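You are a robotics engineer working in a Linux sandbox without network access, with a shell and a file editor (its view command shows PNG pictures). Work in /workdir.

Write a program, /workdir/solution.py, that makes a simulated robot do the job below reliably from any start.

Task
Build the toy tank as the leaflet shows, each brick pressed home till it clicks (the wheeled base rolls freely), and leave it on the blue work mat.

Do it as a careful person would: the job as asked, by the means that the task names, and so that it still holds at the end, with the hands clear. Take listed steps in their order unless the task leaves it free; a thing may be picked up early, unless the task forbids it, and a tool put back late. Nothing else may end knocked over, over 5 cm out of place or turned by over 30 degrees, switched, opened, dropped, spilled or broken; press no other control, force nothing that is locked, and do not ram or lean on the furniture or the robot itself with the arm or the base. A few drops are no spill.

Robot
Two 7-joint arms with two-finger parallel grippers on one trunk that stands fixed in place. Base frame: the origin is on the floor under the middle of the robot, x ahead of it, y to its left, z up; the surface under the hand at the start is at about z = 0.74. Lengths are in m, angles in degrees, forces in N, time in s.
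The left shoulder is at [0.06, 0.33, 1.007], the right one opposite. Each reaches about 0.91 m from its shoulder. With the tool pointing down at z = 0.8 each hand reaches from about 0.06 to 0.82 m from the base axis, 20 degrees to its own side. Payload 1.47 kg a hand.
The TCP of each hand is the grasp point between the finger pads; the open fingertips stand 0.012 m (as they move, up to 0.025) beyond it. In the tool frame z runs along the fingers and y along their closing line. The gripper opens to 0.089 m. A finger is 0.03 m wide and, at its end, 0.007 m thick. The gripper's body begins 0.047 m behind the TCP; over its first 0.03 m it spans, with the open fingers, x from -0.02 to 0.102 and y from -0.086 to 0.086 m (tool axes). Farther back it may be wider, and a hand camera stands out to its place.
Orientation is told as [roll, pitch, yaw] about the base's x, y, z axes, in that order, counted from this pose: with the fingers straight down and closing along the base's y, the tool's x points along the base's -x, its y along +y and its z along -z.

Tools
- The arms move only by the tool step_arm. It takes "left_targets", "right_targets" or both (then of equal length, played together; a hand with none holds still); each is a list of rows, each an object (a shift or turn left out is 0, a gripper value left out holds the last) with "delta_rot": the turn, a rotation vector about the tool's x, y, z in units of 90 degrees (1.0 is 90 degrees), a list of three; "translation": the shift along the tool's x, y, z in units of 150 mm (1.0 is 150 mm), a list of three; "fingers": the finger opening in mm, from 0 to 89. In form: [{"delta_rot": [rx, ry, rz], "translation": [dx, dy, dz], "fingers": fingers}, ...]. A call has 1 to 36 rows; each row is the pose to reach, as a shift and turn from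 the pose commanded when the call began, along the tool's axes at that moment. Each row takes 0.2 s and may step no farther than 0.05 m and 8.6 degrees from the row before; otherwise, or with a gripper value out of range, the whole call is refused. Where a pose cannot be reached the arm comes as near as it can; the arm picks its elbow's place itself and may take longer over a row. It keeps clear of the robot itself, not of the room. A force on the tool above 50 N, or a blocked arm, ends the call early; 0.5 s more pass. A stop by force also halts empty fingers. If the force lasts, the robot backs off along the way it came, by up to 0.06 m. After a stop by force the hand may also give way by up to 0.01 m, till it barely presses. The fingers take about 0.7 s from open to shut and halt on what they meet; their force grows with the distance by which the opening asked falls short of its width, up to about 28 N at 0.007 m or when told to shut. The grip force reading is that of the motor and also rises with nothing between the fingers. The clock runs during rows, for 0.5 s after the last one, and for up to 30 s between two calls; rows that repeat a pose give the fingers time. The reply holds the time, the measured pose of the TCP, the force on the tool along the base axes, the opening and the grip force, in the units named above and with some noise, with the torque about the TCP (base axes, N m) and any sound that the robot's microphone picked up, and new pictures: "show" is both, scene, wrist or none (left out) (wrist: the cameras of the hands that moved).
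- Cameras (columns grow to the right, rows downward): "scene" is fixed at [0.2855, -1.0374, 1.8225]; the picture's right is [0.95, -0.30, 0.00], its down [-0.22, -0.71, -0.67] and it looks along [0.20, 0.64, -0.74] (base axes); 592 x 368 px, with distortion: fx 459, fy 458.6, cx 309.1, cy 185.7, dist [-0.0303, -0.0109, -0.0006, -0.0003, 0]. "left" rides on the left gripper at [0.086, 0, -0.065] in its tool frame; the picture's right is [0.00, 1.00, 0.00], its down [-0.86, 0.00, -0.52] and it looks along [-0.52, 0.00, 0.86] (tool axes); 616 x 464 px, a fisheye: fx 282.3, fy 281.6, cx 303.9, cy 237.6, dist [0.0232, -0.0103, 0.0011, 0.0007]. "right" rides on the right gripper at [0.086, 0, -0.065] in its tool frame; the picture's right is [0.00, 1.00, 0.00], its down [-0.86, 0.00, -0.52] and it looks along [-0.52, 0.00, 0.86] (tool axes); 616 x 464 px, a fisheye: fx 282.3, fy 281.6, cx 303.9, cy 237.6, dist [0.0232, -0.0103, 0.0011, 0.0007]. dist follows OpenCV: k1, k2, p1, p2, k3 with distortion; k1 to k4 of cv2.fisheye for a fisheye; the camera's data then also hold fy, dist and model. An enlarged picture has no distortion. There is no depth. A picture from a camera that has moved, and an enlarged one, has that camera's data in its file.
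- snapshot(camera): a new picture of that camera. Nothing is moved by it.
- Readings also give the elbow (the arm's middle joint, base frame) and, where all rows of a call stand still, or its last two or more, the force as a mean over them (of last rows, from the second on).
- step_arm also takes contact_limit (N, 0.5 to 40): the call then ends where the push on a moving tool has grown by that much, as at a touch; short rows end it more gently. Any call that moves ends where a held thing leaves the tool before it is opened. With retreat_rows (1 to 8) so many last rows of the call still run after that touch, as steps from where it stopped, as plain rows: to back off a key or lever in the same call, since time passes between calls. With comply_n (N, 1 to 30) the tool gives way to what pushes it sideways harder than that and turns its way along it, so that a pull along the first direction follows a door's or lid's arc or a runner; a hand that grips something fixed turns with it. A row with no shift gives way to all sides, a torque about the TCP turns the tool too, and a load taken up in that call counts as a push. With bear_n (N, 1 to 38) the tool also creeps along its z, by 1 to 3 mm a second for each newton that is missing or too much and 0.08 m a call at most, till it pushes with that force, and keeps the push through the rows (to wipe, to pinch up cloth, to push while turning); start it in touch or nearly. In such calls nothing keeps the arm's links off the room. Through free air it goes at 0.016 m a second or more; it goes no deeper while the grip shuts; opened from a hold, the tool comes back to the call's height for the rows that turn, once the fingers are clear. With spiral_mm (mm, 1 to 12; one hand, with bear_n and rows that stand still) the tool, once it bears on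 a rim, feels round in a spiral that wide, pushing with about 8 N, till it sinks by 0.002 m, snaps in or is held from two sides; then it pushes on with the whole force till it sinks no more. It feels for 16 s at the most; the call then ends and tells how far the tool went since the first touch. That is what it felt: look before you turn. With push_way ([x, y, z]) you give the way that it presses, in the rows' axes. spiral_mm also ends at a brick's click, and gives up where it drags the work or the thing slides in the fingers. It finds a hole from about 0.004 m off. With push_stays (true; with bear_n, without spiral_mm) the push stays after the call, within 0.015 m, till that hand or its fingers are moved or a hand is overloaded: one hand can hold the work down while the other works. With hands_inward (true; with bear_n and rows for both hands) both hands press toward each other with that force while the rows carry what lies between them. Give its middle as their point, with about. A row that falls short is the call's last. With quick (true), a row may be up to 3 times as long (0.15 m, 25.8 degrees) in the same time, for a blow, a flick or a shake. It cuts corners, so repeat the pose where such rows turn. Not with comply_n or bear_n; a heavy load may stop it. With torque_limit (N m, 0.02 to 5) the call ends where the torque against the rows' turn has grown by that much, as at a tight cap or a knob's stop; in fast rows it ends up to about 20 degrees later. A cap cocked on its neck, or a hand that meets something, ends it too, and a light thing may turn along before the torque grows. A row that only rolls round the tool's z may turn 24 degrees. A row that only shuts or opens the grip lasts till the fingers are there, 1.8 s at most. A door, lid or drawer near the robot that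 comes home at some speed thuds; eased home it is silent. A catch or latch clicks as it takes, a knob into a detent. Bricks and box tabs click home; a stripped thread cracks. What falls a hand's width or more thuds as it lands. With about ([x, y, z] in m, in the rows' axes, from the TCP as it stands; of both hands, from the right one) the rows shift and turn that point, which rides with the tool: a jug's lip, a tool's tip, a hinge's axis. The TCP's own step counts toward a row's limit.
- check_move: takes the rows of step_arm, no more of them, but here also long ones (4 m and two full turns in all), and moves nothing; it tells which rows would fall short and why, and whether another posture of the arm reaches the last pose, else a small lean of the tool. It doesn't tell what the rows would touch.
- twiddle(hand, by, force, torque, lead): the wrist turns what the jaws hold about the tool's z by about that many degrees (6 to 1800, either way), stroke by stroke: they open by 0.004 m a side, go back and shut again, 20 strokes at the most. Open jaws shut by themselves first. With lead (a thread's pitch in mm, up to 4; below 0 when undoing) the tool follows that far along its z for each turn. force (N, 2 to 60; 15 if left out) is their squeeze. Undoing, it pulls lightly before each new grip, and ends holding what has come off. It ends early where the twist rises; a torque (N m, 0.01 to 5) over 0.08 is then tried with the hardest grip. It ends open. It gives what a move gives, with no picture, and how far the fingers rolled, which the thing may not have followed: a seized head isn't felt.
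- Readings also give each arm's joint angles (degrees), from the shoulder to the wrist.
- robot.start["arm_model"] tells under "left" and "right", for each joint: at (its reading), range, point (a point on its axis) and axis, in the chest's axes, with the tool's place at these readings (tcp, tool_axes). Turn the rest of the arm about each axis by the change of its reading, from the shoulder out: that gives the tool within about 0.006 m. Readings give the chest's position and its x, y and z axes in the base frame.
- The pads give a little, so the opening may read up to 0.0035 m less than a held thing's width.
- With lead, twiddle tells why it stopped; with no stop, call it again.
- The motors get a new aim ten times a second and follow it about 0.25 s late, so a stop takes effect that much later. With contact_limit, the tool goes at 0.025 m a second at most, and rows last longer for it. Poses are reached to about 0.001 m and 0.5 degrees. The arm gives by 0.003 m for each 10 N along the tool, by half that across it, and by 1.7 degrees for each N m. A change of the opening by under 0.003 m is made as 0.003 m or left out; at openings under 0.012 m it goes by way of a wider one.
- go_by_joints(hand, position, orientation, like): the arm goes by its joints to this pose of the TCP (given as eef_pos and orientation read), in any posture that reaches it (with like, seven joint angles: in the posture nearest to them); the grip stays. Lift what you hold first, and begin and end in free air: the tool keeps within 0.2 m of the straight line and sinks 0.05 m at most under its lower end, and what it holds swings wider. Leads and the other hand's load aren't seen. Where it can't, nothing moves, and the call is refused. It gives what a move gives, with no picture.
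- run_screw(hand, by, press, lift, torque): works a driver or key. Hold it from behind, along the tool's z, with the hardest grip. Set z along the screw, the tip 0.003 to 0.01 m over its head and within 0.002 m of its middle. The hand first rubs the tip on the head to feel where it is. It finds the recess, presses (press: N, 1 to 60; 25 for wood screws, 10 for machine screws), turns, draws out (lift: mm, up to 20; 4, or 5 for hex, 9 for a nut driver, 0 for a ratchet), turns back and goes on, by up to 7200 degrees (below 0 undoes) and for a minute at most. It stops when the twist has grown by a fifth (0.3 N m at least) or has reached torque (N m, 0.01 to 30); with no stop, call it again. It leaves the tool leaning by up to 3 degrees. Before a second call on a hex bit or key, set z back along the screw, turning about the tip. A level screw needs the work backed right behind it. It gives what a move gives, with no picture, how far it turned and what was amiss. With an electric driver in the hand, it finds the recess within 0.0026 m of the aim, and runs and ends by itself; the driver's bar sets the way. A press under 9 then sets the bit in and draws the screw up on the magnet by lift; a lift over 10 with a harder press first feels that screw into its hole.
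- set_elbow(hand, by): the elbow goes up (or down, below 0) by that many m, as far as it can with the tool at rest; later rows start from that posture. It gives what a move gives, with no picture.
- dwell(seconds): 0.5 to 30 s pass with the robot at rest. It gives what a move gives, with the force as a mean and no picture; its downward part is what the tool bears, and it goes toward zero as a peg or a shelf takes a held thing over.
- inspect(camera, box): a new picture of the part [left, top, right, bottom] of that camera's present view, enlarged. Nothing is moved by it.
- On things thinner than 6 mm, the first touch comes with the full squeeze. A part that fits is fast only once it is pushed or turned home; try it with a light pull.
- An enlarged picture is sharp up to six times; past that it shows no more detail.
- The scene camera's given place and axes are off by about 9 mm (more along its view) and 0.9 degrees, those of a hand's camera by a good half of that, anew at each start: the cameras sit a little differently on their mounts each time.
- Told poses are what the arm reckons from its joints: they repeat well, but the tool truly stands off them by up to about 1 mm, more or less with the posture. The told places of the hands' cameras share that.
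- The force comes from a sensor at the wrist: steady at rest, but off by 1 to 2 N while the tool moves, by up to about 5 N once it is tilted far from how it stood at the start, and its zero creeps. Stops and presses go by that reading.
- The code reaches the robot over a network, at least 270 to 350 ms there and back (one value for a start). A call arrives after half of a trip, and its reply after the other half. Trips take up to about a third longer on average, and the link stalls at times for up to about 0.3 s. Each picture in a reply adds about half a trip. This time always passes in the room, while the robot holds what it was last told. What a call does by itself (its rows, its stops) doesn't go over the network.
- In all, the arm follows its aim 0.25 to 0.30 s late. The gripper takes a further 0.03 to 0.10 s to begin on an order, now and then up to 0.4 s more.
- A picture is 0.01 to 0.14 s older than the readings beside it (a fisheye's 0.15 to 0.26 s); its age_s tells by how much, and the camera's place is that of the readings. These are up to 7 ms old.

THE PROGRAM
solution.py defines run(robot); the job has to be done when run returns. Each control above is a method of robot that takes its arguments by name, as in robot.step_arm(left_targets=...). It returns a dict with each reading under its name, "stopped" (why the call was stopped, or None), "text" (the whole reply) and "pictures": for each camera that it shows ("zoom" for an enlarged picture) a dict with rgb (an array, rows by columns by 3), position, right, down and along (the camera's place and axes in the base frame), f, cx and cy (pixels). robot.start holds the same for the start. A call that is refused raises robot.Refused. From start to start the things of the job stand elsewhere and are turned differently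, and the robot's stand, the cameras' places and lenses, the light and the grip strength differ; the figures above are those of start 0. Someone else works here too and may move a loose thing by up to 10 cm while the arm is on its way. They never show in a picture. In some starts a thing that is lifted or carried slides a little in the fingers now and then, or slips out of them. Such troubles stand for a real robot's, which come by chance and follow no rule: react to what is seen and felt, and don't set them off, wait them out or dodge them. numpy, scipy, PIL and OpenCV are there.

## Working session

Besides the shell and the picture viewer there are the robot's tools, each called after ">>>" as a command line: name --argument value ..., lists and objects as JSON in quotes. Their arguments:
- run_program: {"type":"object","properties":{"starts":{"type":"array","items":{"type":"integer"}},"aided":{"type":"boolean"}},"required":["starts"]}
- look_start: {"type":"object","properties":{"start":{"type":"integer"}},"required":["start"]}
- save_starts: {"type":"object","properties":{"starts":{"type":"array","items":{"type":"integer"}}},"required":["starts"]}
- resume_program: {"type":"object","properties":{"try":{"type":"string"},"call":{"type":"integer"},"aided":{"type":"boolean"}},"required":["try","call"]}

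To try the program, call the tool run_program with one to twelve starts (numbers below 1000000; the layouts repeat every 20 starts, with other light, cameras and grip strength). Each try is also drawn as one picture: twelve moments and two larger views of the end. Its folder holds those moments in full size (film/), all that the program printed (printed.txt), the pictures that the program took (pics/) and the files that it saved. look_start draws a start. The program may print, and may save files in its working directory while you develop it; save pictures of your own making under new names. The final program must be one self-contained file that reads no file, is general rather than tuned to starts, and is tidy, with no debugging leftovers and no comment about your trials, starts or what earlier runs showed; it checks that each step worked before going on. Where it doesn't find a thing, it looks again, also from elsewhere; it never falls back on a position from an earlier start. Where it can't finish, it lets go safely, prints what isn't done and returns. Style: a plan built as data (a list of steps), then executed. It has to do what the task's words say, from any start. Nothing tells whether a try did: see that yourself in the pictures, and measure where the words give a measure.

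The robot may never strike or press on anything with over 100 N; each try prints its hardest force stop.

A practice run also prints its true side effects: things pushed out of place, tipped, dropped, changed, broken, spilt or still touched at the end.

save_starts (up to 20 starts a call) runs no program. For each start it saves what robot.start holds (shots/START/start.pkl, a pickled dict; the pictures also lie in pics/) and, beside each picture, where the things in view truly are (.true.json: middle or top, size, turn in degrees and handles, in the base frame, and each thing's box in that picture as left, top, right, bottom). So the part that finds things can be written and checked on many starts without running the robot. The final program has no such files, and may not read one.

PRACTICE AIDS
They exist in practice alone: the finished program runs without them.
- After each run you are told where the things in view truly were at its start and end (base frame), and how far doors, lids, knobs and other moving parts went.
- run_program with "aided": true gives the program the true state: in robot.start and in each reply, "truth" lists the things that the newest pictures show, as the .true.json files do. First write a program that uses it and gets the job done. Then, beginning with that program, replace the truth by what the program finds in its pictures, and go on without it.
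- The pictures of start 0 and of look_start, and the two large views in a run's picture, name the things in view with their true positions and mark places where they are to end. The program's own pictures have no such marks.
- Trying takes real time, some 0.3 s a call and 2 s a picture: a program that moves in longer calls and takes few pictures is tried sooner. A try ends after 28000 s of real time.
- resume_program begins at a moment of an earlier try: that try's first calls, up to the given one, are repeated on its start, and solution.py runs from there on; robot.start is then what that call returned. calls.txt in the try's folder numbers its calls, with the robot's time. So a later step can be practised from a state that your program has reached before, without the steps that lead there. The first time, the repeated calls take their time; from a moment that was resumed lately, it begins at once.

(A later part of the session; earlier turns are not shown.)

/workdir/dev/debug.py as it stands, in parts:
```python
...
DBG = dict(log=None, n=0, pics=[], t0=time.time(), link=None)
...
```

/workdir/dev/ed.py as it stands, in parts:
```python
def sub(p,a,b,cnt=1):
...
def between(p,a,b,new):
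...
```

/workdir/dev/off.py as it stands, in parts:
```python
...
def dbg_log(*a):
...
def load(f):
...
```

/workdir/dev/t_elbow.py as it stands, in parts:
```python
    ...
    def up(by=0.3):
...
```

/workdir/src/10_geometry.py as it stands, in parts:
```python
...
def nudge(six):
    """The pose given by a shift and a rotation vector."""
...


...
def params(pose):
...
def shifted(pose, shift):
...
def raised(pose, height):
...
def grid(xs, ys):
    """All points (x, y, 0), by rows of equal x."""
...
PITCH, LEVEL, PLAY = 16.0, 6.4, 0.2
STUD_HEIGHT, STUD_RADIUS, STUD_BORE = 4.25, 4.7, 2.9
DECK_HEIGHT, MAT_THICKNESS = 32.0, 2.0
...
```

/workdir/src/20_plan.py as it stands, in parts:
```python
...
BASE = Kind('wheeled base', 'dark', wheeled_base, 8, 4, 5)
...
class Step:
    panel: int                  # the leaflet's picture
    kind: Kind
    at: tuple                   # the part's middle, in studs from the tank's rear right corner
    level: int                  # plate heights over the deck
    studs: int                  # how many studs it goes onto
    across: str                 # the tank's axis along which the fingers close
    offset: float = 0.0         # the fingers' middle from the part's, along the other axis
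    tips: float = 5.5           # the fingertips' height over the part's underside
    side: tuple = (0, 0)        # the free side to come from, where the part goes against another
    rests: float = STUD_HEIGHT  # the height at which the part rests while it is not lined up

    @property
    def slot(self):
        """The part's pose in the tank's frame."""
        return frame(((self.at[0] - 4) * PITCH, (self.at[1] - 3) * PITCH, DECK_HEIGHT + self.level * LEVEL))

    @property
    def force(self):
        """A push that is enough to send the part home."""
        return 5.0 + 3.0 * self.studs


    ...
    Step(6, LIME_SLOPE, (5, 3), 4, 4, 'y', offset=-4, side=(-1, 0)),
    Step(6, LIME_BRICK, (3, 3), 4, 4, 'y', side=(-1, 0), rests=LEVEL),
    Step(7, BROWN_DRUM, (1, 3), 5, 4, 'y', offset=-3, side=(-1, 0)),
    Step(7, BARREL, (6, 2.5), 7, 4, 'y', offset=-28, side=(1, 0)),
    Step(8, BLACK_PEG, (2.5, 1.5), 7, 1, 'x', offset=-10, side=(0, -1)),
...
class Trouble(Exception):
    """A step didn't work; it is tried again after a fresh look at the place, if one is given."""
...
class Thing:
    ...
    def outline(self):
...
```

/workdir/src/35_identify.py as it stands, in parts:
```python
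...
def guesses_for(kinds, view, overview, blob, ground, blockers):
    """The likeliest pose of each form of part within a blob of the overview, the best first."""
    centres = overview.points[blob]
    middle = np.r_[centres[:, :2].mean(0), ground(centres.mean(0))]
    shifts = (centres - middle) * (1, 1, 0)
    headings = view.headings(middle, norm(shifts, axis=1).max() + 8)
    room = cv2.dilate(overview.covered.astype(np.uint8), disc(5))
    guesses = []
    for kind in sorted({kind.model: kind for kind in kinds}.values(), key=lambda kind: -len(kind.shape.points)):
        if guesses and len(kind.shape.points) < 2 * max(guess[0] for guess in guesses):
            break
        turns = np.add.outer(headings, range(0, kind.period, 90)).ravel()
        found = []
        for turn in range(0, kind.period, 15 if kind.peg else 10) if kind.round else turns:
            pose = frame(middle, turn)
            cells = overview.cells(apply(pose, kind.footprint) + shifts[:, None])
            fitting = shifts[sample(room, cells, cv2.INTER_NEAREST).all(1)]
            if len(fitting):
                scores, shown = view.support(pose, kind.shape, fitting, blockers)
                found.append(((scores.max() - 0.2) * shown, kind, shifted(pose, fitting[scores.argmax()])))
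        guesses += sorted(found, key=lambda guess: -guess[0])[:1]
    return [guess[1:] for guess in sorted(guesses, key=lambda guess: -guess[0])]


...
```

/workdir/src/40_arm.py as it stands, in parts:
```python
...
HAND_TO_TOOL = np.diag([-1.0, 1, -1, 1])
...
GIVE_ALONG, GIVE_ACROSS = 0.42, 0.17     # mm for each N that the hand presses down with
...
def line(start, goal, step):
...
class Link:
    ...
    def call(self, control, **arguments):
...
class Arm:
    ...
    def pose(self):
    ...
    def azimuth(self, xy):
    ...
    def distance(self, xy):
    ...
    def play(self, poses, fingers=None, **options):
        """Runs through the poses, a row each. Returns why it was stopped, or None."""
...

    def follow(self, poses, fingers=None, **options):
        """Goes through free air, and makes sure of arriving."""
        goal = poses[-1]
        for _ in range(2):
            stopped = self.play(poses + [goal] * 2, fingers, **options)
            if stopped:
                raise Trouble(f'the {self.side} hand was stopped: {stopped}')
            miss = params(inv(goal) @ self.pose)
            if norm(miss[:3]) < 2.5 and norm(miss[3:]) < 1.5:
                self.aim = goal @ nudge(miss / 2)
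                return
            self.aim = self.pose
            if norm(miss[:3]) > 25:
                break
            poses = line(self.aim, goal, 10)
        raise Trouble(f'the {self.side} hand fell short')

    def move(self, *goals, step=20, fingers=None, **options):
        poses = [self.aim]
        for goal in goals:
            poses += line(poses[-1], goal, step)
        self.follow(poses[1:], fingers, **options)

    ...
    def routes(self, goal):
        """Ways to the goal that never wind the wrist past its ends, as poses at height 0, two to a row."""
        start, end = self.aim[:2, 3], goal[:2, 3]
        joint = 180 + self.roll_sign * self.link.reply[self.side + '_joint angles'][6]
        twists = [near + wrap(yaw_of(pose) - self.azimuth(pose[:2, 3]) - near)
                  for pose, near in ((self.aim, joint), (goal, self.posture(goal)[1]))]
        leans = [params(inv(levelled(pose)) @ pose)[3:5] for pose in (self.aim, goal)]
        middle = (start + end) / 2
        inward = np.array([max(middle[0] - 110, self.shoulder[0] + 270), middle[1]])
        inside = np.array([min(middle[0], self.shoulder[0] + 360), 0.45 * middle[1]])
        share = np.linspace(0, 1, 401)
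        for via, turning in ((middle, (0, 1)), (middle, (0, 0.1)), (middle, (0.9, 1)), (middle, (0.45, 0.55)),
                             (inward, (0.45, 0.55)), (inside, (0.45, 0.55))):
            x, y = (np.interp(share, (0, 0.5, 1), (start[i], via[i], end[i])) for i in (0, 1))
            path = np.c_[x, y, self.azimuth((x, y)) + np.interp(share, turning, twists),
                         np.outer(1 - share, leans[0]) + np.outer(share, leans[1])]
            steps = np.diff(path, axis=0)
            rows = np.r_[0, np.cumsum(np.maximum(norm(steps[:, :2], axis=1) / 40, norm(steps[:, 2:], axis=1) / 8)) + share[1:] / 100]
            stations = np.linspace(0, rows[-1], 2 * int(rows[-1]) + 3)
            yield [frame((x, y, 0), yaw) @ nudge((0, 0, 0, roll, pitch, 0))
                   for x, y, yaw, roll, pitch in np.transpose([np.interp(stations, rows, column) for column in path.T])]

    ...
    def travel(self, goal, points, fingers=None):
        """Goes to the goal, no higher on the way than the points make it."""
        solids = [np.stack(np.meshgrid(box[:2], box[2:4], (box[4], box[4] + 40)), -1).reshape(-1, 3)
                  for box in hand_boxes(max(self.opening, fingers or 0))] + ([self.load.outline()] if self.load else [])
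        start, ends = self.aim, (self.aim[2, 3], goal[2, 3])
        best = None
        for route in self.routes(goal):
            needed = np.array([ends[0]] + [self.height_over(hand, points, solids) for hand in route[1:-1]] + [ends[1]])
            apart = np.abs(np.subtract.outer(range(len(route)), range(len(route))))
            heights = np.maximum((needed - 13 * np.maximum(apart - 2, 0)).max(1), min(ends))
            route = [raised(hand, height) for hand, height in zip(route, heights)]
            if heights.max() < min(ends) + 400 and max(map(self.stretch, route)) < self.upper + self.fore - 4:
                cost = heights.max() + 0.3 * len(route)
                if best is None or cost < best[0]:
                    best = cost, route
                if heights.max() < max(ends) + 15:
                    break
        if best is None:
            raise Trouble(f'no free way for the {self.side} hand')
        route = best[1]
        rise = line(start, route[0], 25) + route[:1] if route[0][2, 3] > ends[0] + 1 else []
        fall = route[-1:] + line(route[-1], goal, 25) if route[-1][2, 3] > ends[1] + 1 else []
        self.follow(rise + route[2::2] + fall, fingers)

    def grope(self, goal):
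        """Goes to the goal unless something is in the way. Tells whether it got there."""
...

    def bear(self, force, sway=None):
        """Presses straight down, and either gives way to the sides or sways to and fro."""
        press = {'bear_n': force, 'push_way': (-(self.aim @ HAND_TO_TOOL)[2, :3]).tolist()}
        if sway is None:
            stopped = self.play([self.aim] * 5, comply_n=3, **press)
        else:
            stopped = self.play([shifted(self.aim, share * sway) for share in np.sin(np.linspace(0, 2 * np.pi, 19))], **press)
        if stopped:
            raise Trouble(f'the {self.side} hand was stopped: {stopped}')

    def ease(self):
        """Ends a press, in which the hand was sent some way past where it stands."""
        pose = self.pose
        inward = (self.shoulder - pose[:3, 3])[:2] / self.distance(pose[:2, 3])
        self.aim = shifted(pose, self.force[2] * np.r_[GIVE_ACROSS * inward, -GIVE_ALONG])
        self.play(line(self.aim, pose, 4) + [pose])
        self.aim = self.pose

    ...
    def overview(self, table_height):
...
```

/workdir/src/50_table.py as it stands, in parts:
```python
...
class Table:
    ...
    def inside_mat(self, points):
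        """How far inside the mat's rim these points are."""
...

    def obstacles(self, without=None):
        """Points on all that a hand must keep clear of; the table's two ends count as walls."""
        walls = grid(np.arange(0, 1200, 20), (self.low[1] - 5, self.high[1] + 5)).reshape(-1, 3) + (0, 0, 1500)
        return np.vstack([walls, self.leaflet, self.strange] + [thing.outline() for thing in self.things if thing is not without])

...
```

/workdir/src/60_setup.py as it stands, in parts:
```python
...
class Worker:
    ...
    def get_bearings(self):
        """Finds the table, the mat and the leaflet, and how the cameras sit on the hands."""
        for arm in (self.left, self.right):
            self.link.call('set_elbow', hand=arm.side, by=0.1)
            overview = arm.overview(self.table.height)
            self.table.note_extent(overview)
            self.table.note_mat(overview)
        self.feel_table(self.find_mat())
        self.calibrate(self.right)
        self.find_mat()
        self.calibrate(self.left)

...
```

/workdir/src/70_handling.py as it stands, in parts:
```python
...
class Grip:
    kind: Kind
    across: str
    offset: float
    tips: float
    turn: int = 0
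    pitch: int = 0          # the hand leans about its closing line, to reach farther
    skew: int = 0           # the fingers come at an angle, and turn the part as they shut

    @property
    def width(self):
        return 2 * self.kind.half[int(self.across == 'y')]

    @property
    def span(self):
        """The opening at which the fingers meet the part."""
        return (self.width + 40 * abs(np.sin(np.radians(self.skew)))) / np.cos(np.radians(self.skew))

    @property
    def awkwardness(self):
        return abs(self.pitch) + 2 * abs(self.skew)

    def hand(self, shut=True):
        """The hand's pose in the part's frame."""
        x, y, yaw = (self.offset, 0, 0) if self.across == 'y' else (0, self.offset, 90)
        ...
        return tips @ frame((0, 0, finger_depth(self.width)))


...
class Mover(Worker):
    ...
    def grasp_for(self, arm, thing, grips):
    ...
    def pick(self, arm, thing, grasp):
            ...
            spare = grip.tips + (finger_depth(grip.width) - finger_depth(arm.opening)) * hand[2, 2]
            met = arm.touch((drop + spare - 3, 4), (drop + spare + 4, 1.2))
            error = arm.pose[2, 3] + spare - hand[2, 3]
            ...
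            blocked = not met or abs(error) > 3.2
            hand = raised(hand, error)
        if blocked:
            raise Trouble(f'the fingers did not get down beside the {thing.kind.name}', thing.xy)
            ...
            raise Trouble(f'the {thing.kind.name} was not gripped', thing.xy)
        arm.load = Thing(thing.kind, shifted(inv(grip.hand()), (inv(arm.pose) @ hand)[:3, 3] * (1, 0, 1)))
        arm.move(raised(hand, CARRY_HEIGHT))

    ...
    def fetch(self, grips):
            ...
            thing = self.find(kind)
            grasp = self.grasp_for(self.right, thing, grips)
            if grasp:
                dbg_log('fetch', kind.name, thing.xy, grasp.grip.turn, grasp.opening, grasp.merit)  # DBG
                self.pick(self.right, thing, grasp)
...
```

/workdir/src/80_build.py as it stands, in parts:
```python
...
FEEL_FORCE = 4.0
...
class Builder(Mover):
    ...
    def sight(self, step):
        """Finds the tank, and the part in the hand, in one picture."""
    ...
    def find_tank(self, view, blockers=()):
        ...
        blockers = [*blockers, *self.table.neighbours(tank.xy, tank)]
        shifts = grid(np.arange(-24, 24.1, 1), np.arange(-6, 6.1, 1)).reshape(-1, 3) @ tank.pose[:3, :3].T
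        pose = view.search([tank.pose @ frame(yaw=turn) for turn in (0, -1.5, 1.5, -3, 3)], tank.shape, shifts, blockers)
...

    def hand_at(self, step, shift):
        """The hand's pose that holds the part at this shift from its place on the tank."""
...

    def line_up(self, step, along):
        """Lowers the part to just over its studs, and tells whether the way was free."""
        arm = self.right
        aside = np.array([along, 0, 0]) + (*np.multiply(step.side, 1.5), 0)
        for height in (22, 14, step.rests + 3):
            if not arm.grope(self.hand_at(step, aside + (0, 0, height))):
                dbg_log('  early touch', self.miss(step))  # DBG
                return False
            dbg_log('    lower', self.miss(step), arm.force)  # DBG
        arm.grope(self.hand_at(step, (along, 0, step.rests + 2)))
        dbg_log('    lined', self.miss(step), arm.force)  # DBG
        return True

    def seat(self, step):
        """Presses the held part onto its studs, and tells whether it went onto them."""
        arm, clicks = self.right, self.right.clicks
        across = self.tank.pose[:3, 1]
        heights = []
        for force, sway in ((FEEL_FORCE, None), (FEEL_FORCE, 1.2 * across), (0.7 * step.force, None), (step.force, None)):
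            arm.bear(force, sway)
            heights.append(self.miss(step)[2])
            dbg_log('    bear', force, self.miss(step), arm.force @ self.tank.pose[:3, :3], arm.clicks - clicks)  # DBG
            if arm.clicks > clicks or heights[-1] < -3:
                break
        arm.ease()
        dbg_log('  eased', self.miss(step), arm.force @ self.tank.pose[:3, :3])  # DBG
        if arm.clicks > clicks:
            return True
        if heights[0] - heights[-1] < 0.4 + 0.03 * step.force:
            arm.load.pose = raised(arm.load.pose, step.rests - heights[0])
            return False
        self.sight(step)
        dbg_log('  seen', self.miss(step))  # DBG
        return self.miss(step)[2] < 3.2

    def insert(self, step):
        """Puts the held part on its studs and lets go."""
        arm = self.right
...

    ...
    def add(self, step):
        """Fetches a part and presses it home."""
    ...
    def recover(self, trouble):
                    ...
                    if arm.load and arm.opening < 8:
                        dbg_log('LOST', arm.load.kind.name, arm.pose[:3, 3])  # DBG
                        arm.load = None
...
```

View /tmp/m.png

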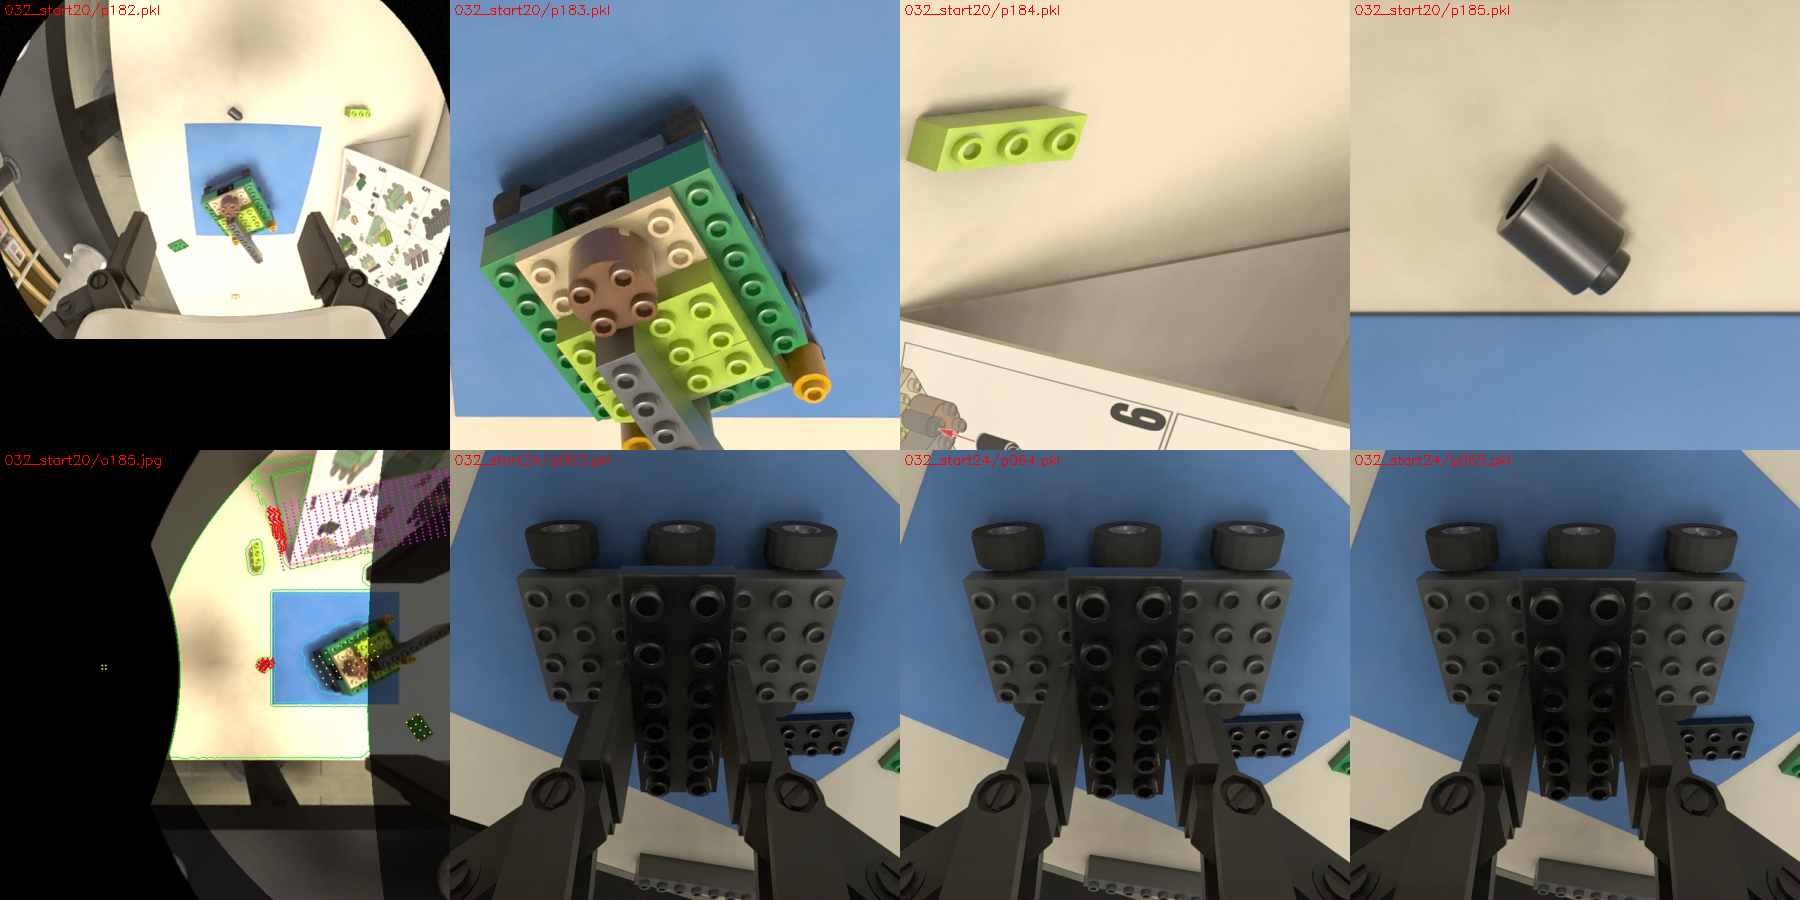

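```bash
cd /workdir && python - <<'EOF'
import sys; sys.path.insert(0,'dev')
from ed import *
# elbow and pace
between('40_arm.py','    def follow(self, poses','    def move(self','''    def glide(self, poses, fingers=None, **options):
        """Runs through poses at which nothing should stop the hand."""
        stopped = self.play(poses, fingers, **options)
        if stopped:
            raise Trouble(f'the {self.side} hand was stopped: {stopped}')

    def follow(self, poses, fingers=None):
        """Goes through free air, and makes sure of arriving."""
        goal = poses[-1]
        for _ in range(2):
            self.glide(poses + [goal] * 2, fingers)
            miss = params(inv(goal) @ self.pose)
            if norm(miss[:3]) < 2.5 and norm(miss[3:]) < 1.5:
                self.aim = goal @ nudge(miss / 2)
                return
            self.aim = self.pose
            if norm(miss[:3]) > 25:
                break
            poses = line(self.aim, goal, 10)
        raise Trouble(f'the {self.side} hand fell short')

    def lift_elbow(self):
        """Brings the elbow back up if it has swung aside, toward a wall or the other arm."""
        elbow = np.array(self.link.reply[self.side + '_elbow']) * 1000
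        aside = self.distance(elbow) * np.sin(np.radians(self.azimuth(elbow) - self.azimuth(self.pose[:2, 3])))
        if abs(aside) > 55:
            self.link.call('set_elbow', hand=self.side, by=0.3)
            dbg_log('  elbow', self.side, aside, elbow, np.array(self.link.reply[self.side + '_elbow']) * 1000)  # DBG

''')
sub('40_arm.py','''    def move(self, *goals, step=20, fingers=None, **options):''','''    def move(self, *goals, step=20, fingers=None):''')
sub('40_arm.py','self.follow(poses[1:], fingers, **options)','self.follow(poses[1:], fingers)')
sub('40_arm.py','''        share = np.linspace(0, 1, 401)
''','''        share, pace = np.linspace(0, 1, 401), 22 if self.load else 40
''')
sub('40_arm.py','axis=1) / 40, norm','axis=1) / pace, norm')
sub('40_arm.py','''        self.follow(rise + route[2::2] + fall, fingers)
''','''        rows = rise + route[2::2] + fall
        stride = 6 if self.distance(points[points[:, 2] > self.shoulder[2] + 200]).min(initial=1000) < 400 else 16
        while len(rows) > stride + 2:
            self.glide(rows[:stride], fingers)
            self.lift_elbow()
            rows = rows[stride:]
        self.follow(rows, fingers)
        self.lift_elbow()
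''')
between('40_arm.py','    def bear(self','    def ease','''    def bear(self, force, sway=None):
        """Presses straight down, and either gives way to the sides or sways: far that way, less far back."""
        press = {'bear_n': force, 'push_way': (-(self.aim @ HAND_TO_TOOL)[2, :3]).tolist()}
        if sway is None:
            self.glide([self.aim] * 5, comply_n=3, **press)
        else:
            shares = np.interp(range(1, 21), (0, 7, 17, 20), (0, 1, -0.45, 0))
            self.glide([shifted(self.aim, share * sway) for share in shares], **press)

    def inward(self):
        """The level direction from the hand to the shoulder. A hand that presses down creeps the other way."""
        xy = self.pose[:2, 3]
        return np.r_[(self.shoulder[:2] - xy) / self.distance(xy), 0]

''')
sub('40_arm.py','''        inward = (self.shoulder - pose[:3, 3])[:2] / self.distance(pose[:2, 3])
        self.aim = shifted(pose, self.force[2] * np.r_[GIVE_ACROSS * inward, -GIVE_ALONG])''','''        self.aim = shifted(pose, self.force[2] * (GIVE_ACROSS * self.inward() - (0, 0, GIVE_ALONG)))''')
sub('60_setup.py',"self.link.call('set_elbow', hand=arm.side, by=0.1)","self.link.call('set_elbow', hand=arm.side, by=0.3)")
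# big blobs
sub('35_identify.py','    centres = overview.points[blob]\n','    centres = overview.points[blob][::1 + blob.sum() // 15000]\n')
# rim
sub('70_handling.py','(drop + spare + 4, 1.2))','(drop + spare + 7, 1.2))')
sub('70_handling.py','''            hand = raised(hand, error)
''','''            if error > 1 and -60 < table.inside_mat(thing.xy) < 0:
                error -= MAT_THICKNESS
            hand = raised(hand, error)
''')
sub('70_handling.py','''            grasp = self.grasp_for(self.right, thing, grips)
            if grasp:
                dbg_log('fetch',''','''            grasp = self.grasp_for(self.right, thing, grips)
            if grasp and (kind is BASE or self.table.stands_level(thing)):
                dbg_log('fetch',''')
sub('50_table.py','    def obstacles(self','''    def stands_level(self, thing):
        """Whether a thing stands all on the mat or all beside it."""
        inside = self.inside_mat(thing.outline())
        return inside.min() > -3 or inside.max() < -1.5

    def obstacles(self''')
# seating
sub('20_plan.py','''    rests: float = STUD_HEIGHT  # the height at which the part rests while it is not lined up
''','''    ledge: bool = False         # whether the part behind it offers a rim, one plate high, to get caught on
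''')
sub('20_plan.py',"side=(-1, 0), rests=LEVEL)","side=(-1, 0), ledge=True)")
sub('20_plan.py',"offset=-28, side=(1, 0))","offset=-28, ledge=True)")
sub('20_plan.py','''    @property
    def force(self):''','''    @property
    def rests(self):
        """The heights at which the part may rest while it is not lined up."""
        return (STUD_HEIGHT, LEVEL) if self.ledge else (STUD_HEIGHT,)

    @property
    def force(self):''')
between('80_build.py','    def line_up(self','    def insert','''    def line_up(self, step, along):
        """Lowers the part to just over its studs, and tells whether the way was free."""
        arm, top = self.right, max(step.rests)
        aim = (along + 0.25 * step.ledge, 0.35 * arm.inward() @ self.tank.pose[:3, 1])
        aside = np.add(aim, np.multiply(step.side, 1.5))
        for height in (22, 14, top + 3):
            if not arm.grope(self.hand_at(step, (*aside, height))):
                dbg_log('  early touch', self.miss(step))  # DBG
                return False
            dbg_log('    lower', self.miss(step), arm.force)  # DBG
        arm.grope(self.hand_at(step, (*aim, top + 2)))
        dbg_log('    lined', self.miss(step), arm.force)  # DBG
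        return True

    def seat(self, step):
        """Presses the held part onto its studs, and tells whether it went onto them."""
        arm, clicks = self.right, self.right.clicks
        across = self.tank.pose[:3, 1] * np.sign(arm.inward() @ self.tank.pose[:3, 1])
        heights = []
        for force, sway in ((FEEL_FORCE, None), (FEEL_FORCE, 2.4 * across), (0.7 * step.force, None), (step.force, None)):
            arm.bear(force, sway)
            heights.append(self.miss(step)[2])
            dbg_log('    bear', force, self.miss(step), arm.force @ self.tank.pose[:3, :3], arm.clicks - clicks)  # DBG
            if arm.clicks > clicks or heights[-1] < -3:
                break
        arm.ease()
        dbg_log('  eased', self.miss(step), arm.force @ self.tank.pose[:3, :3])  # DBG
        if arm.clicks > clicks:
            return True
        if heights[0] - heights[-1] < 0.4 + 0.03 * step.force:
            arm.load.pose = raised(arm.load.pose, min((rest - 0.2 - heights[-1] for rest in step.rests), key=abs))
            return False
        self.sight(step)
        dbg_log('  seen', self.miss(step))  # DBG
        return self.miss(step)[2] < 3.2 and norm(self.miss(step)[:2]) < 1.8

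''')
sub('80_build.py','''        arm.ease()
        arm.move(raised(hand, 30), fingers=50)''','''        arm.ease()
        arm.move(raised(arm.aim, 8), step=2)
        arm.move(raised(hand, 30), fingers=50)''')
sub('80_build.py','grid(np.arange(-24, 24.1, 1), np.arange(-6, 6.1, 1))','grid(np.arange(-40, 40.1, 1), np.arange(-5, 5.1, 1))')
sub('70_handling.py',"        arm.load = Thing(thing.kind, shifted(","        DBG['gripped'] = arm.link.reply['time'], arm.pose[:3, 3]  # DBG\n        arm.load = Thing(thing.kind, shifted(")
sub('80_build.py',"dbg_log('LOST', arm.load.kind.name, arm.pose[:3, 3])","dbg_log('LOST', arm.load.kind.name, arm.pose[:3, 3], 'after', arm.link.reply['time'] - DBG['gripped'][0], arm.pose[:3, 3] - DBG['gripped'][1], 'to tank', self.tank and norm(self.tank.xy - arm.pose[:2, 3]))")
EOF
cat > dev/sum.sh <<'EOF'
#!/bin/bash
# sum.sh NNN: troubles of a batch
for d in /workdir/runs/$1_start*; do echo "== $(basename $d) last $(grep STEP $d/log.txt | tail -1 | cut -c1-50) $(tail -1 $d/log.txt | cut -c1-14)"
grep "TROUBLE\|GAVE\|LOST\|leant\|thud\|out of reach" $d/log.txt | grep -v "TROUBLE.*held thing" | sed 's/^\[\([0-9]*\)|[0-9]*\]/\1/; s/  */ /g; s/; the commanded.*//' | cut -c1-150 | head -${2:-8}; done
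EOF
chmod +x dev/sum.sh; python dev/build.py dev/t_go.py
```

```text
(no output)
```

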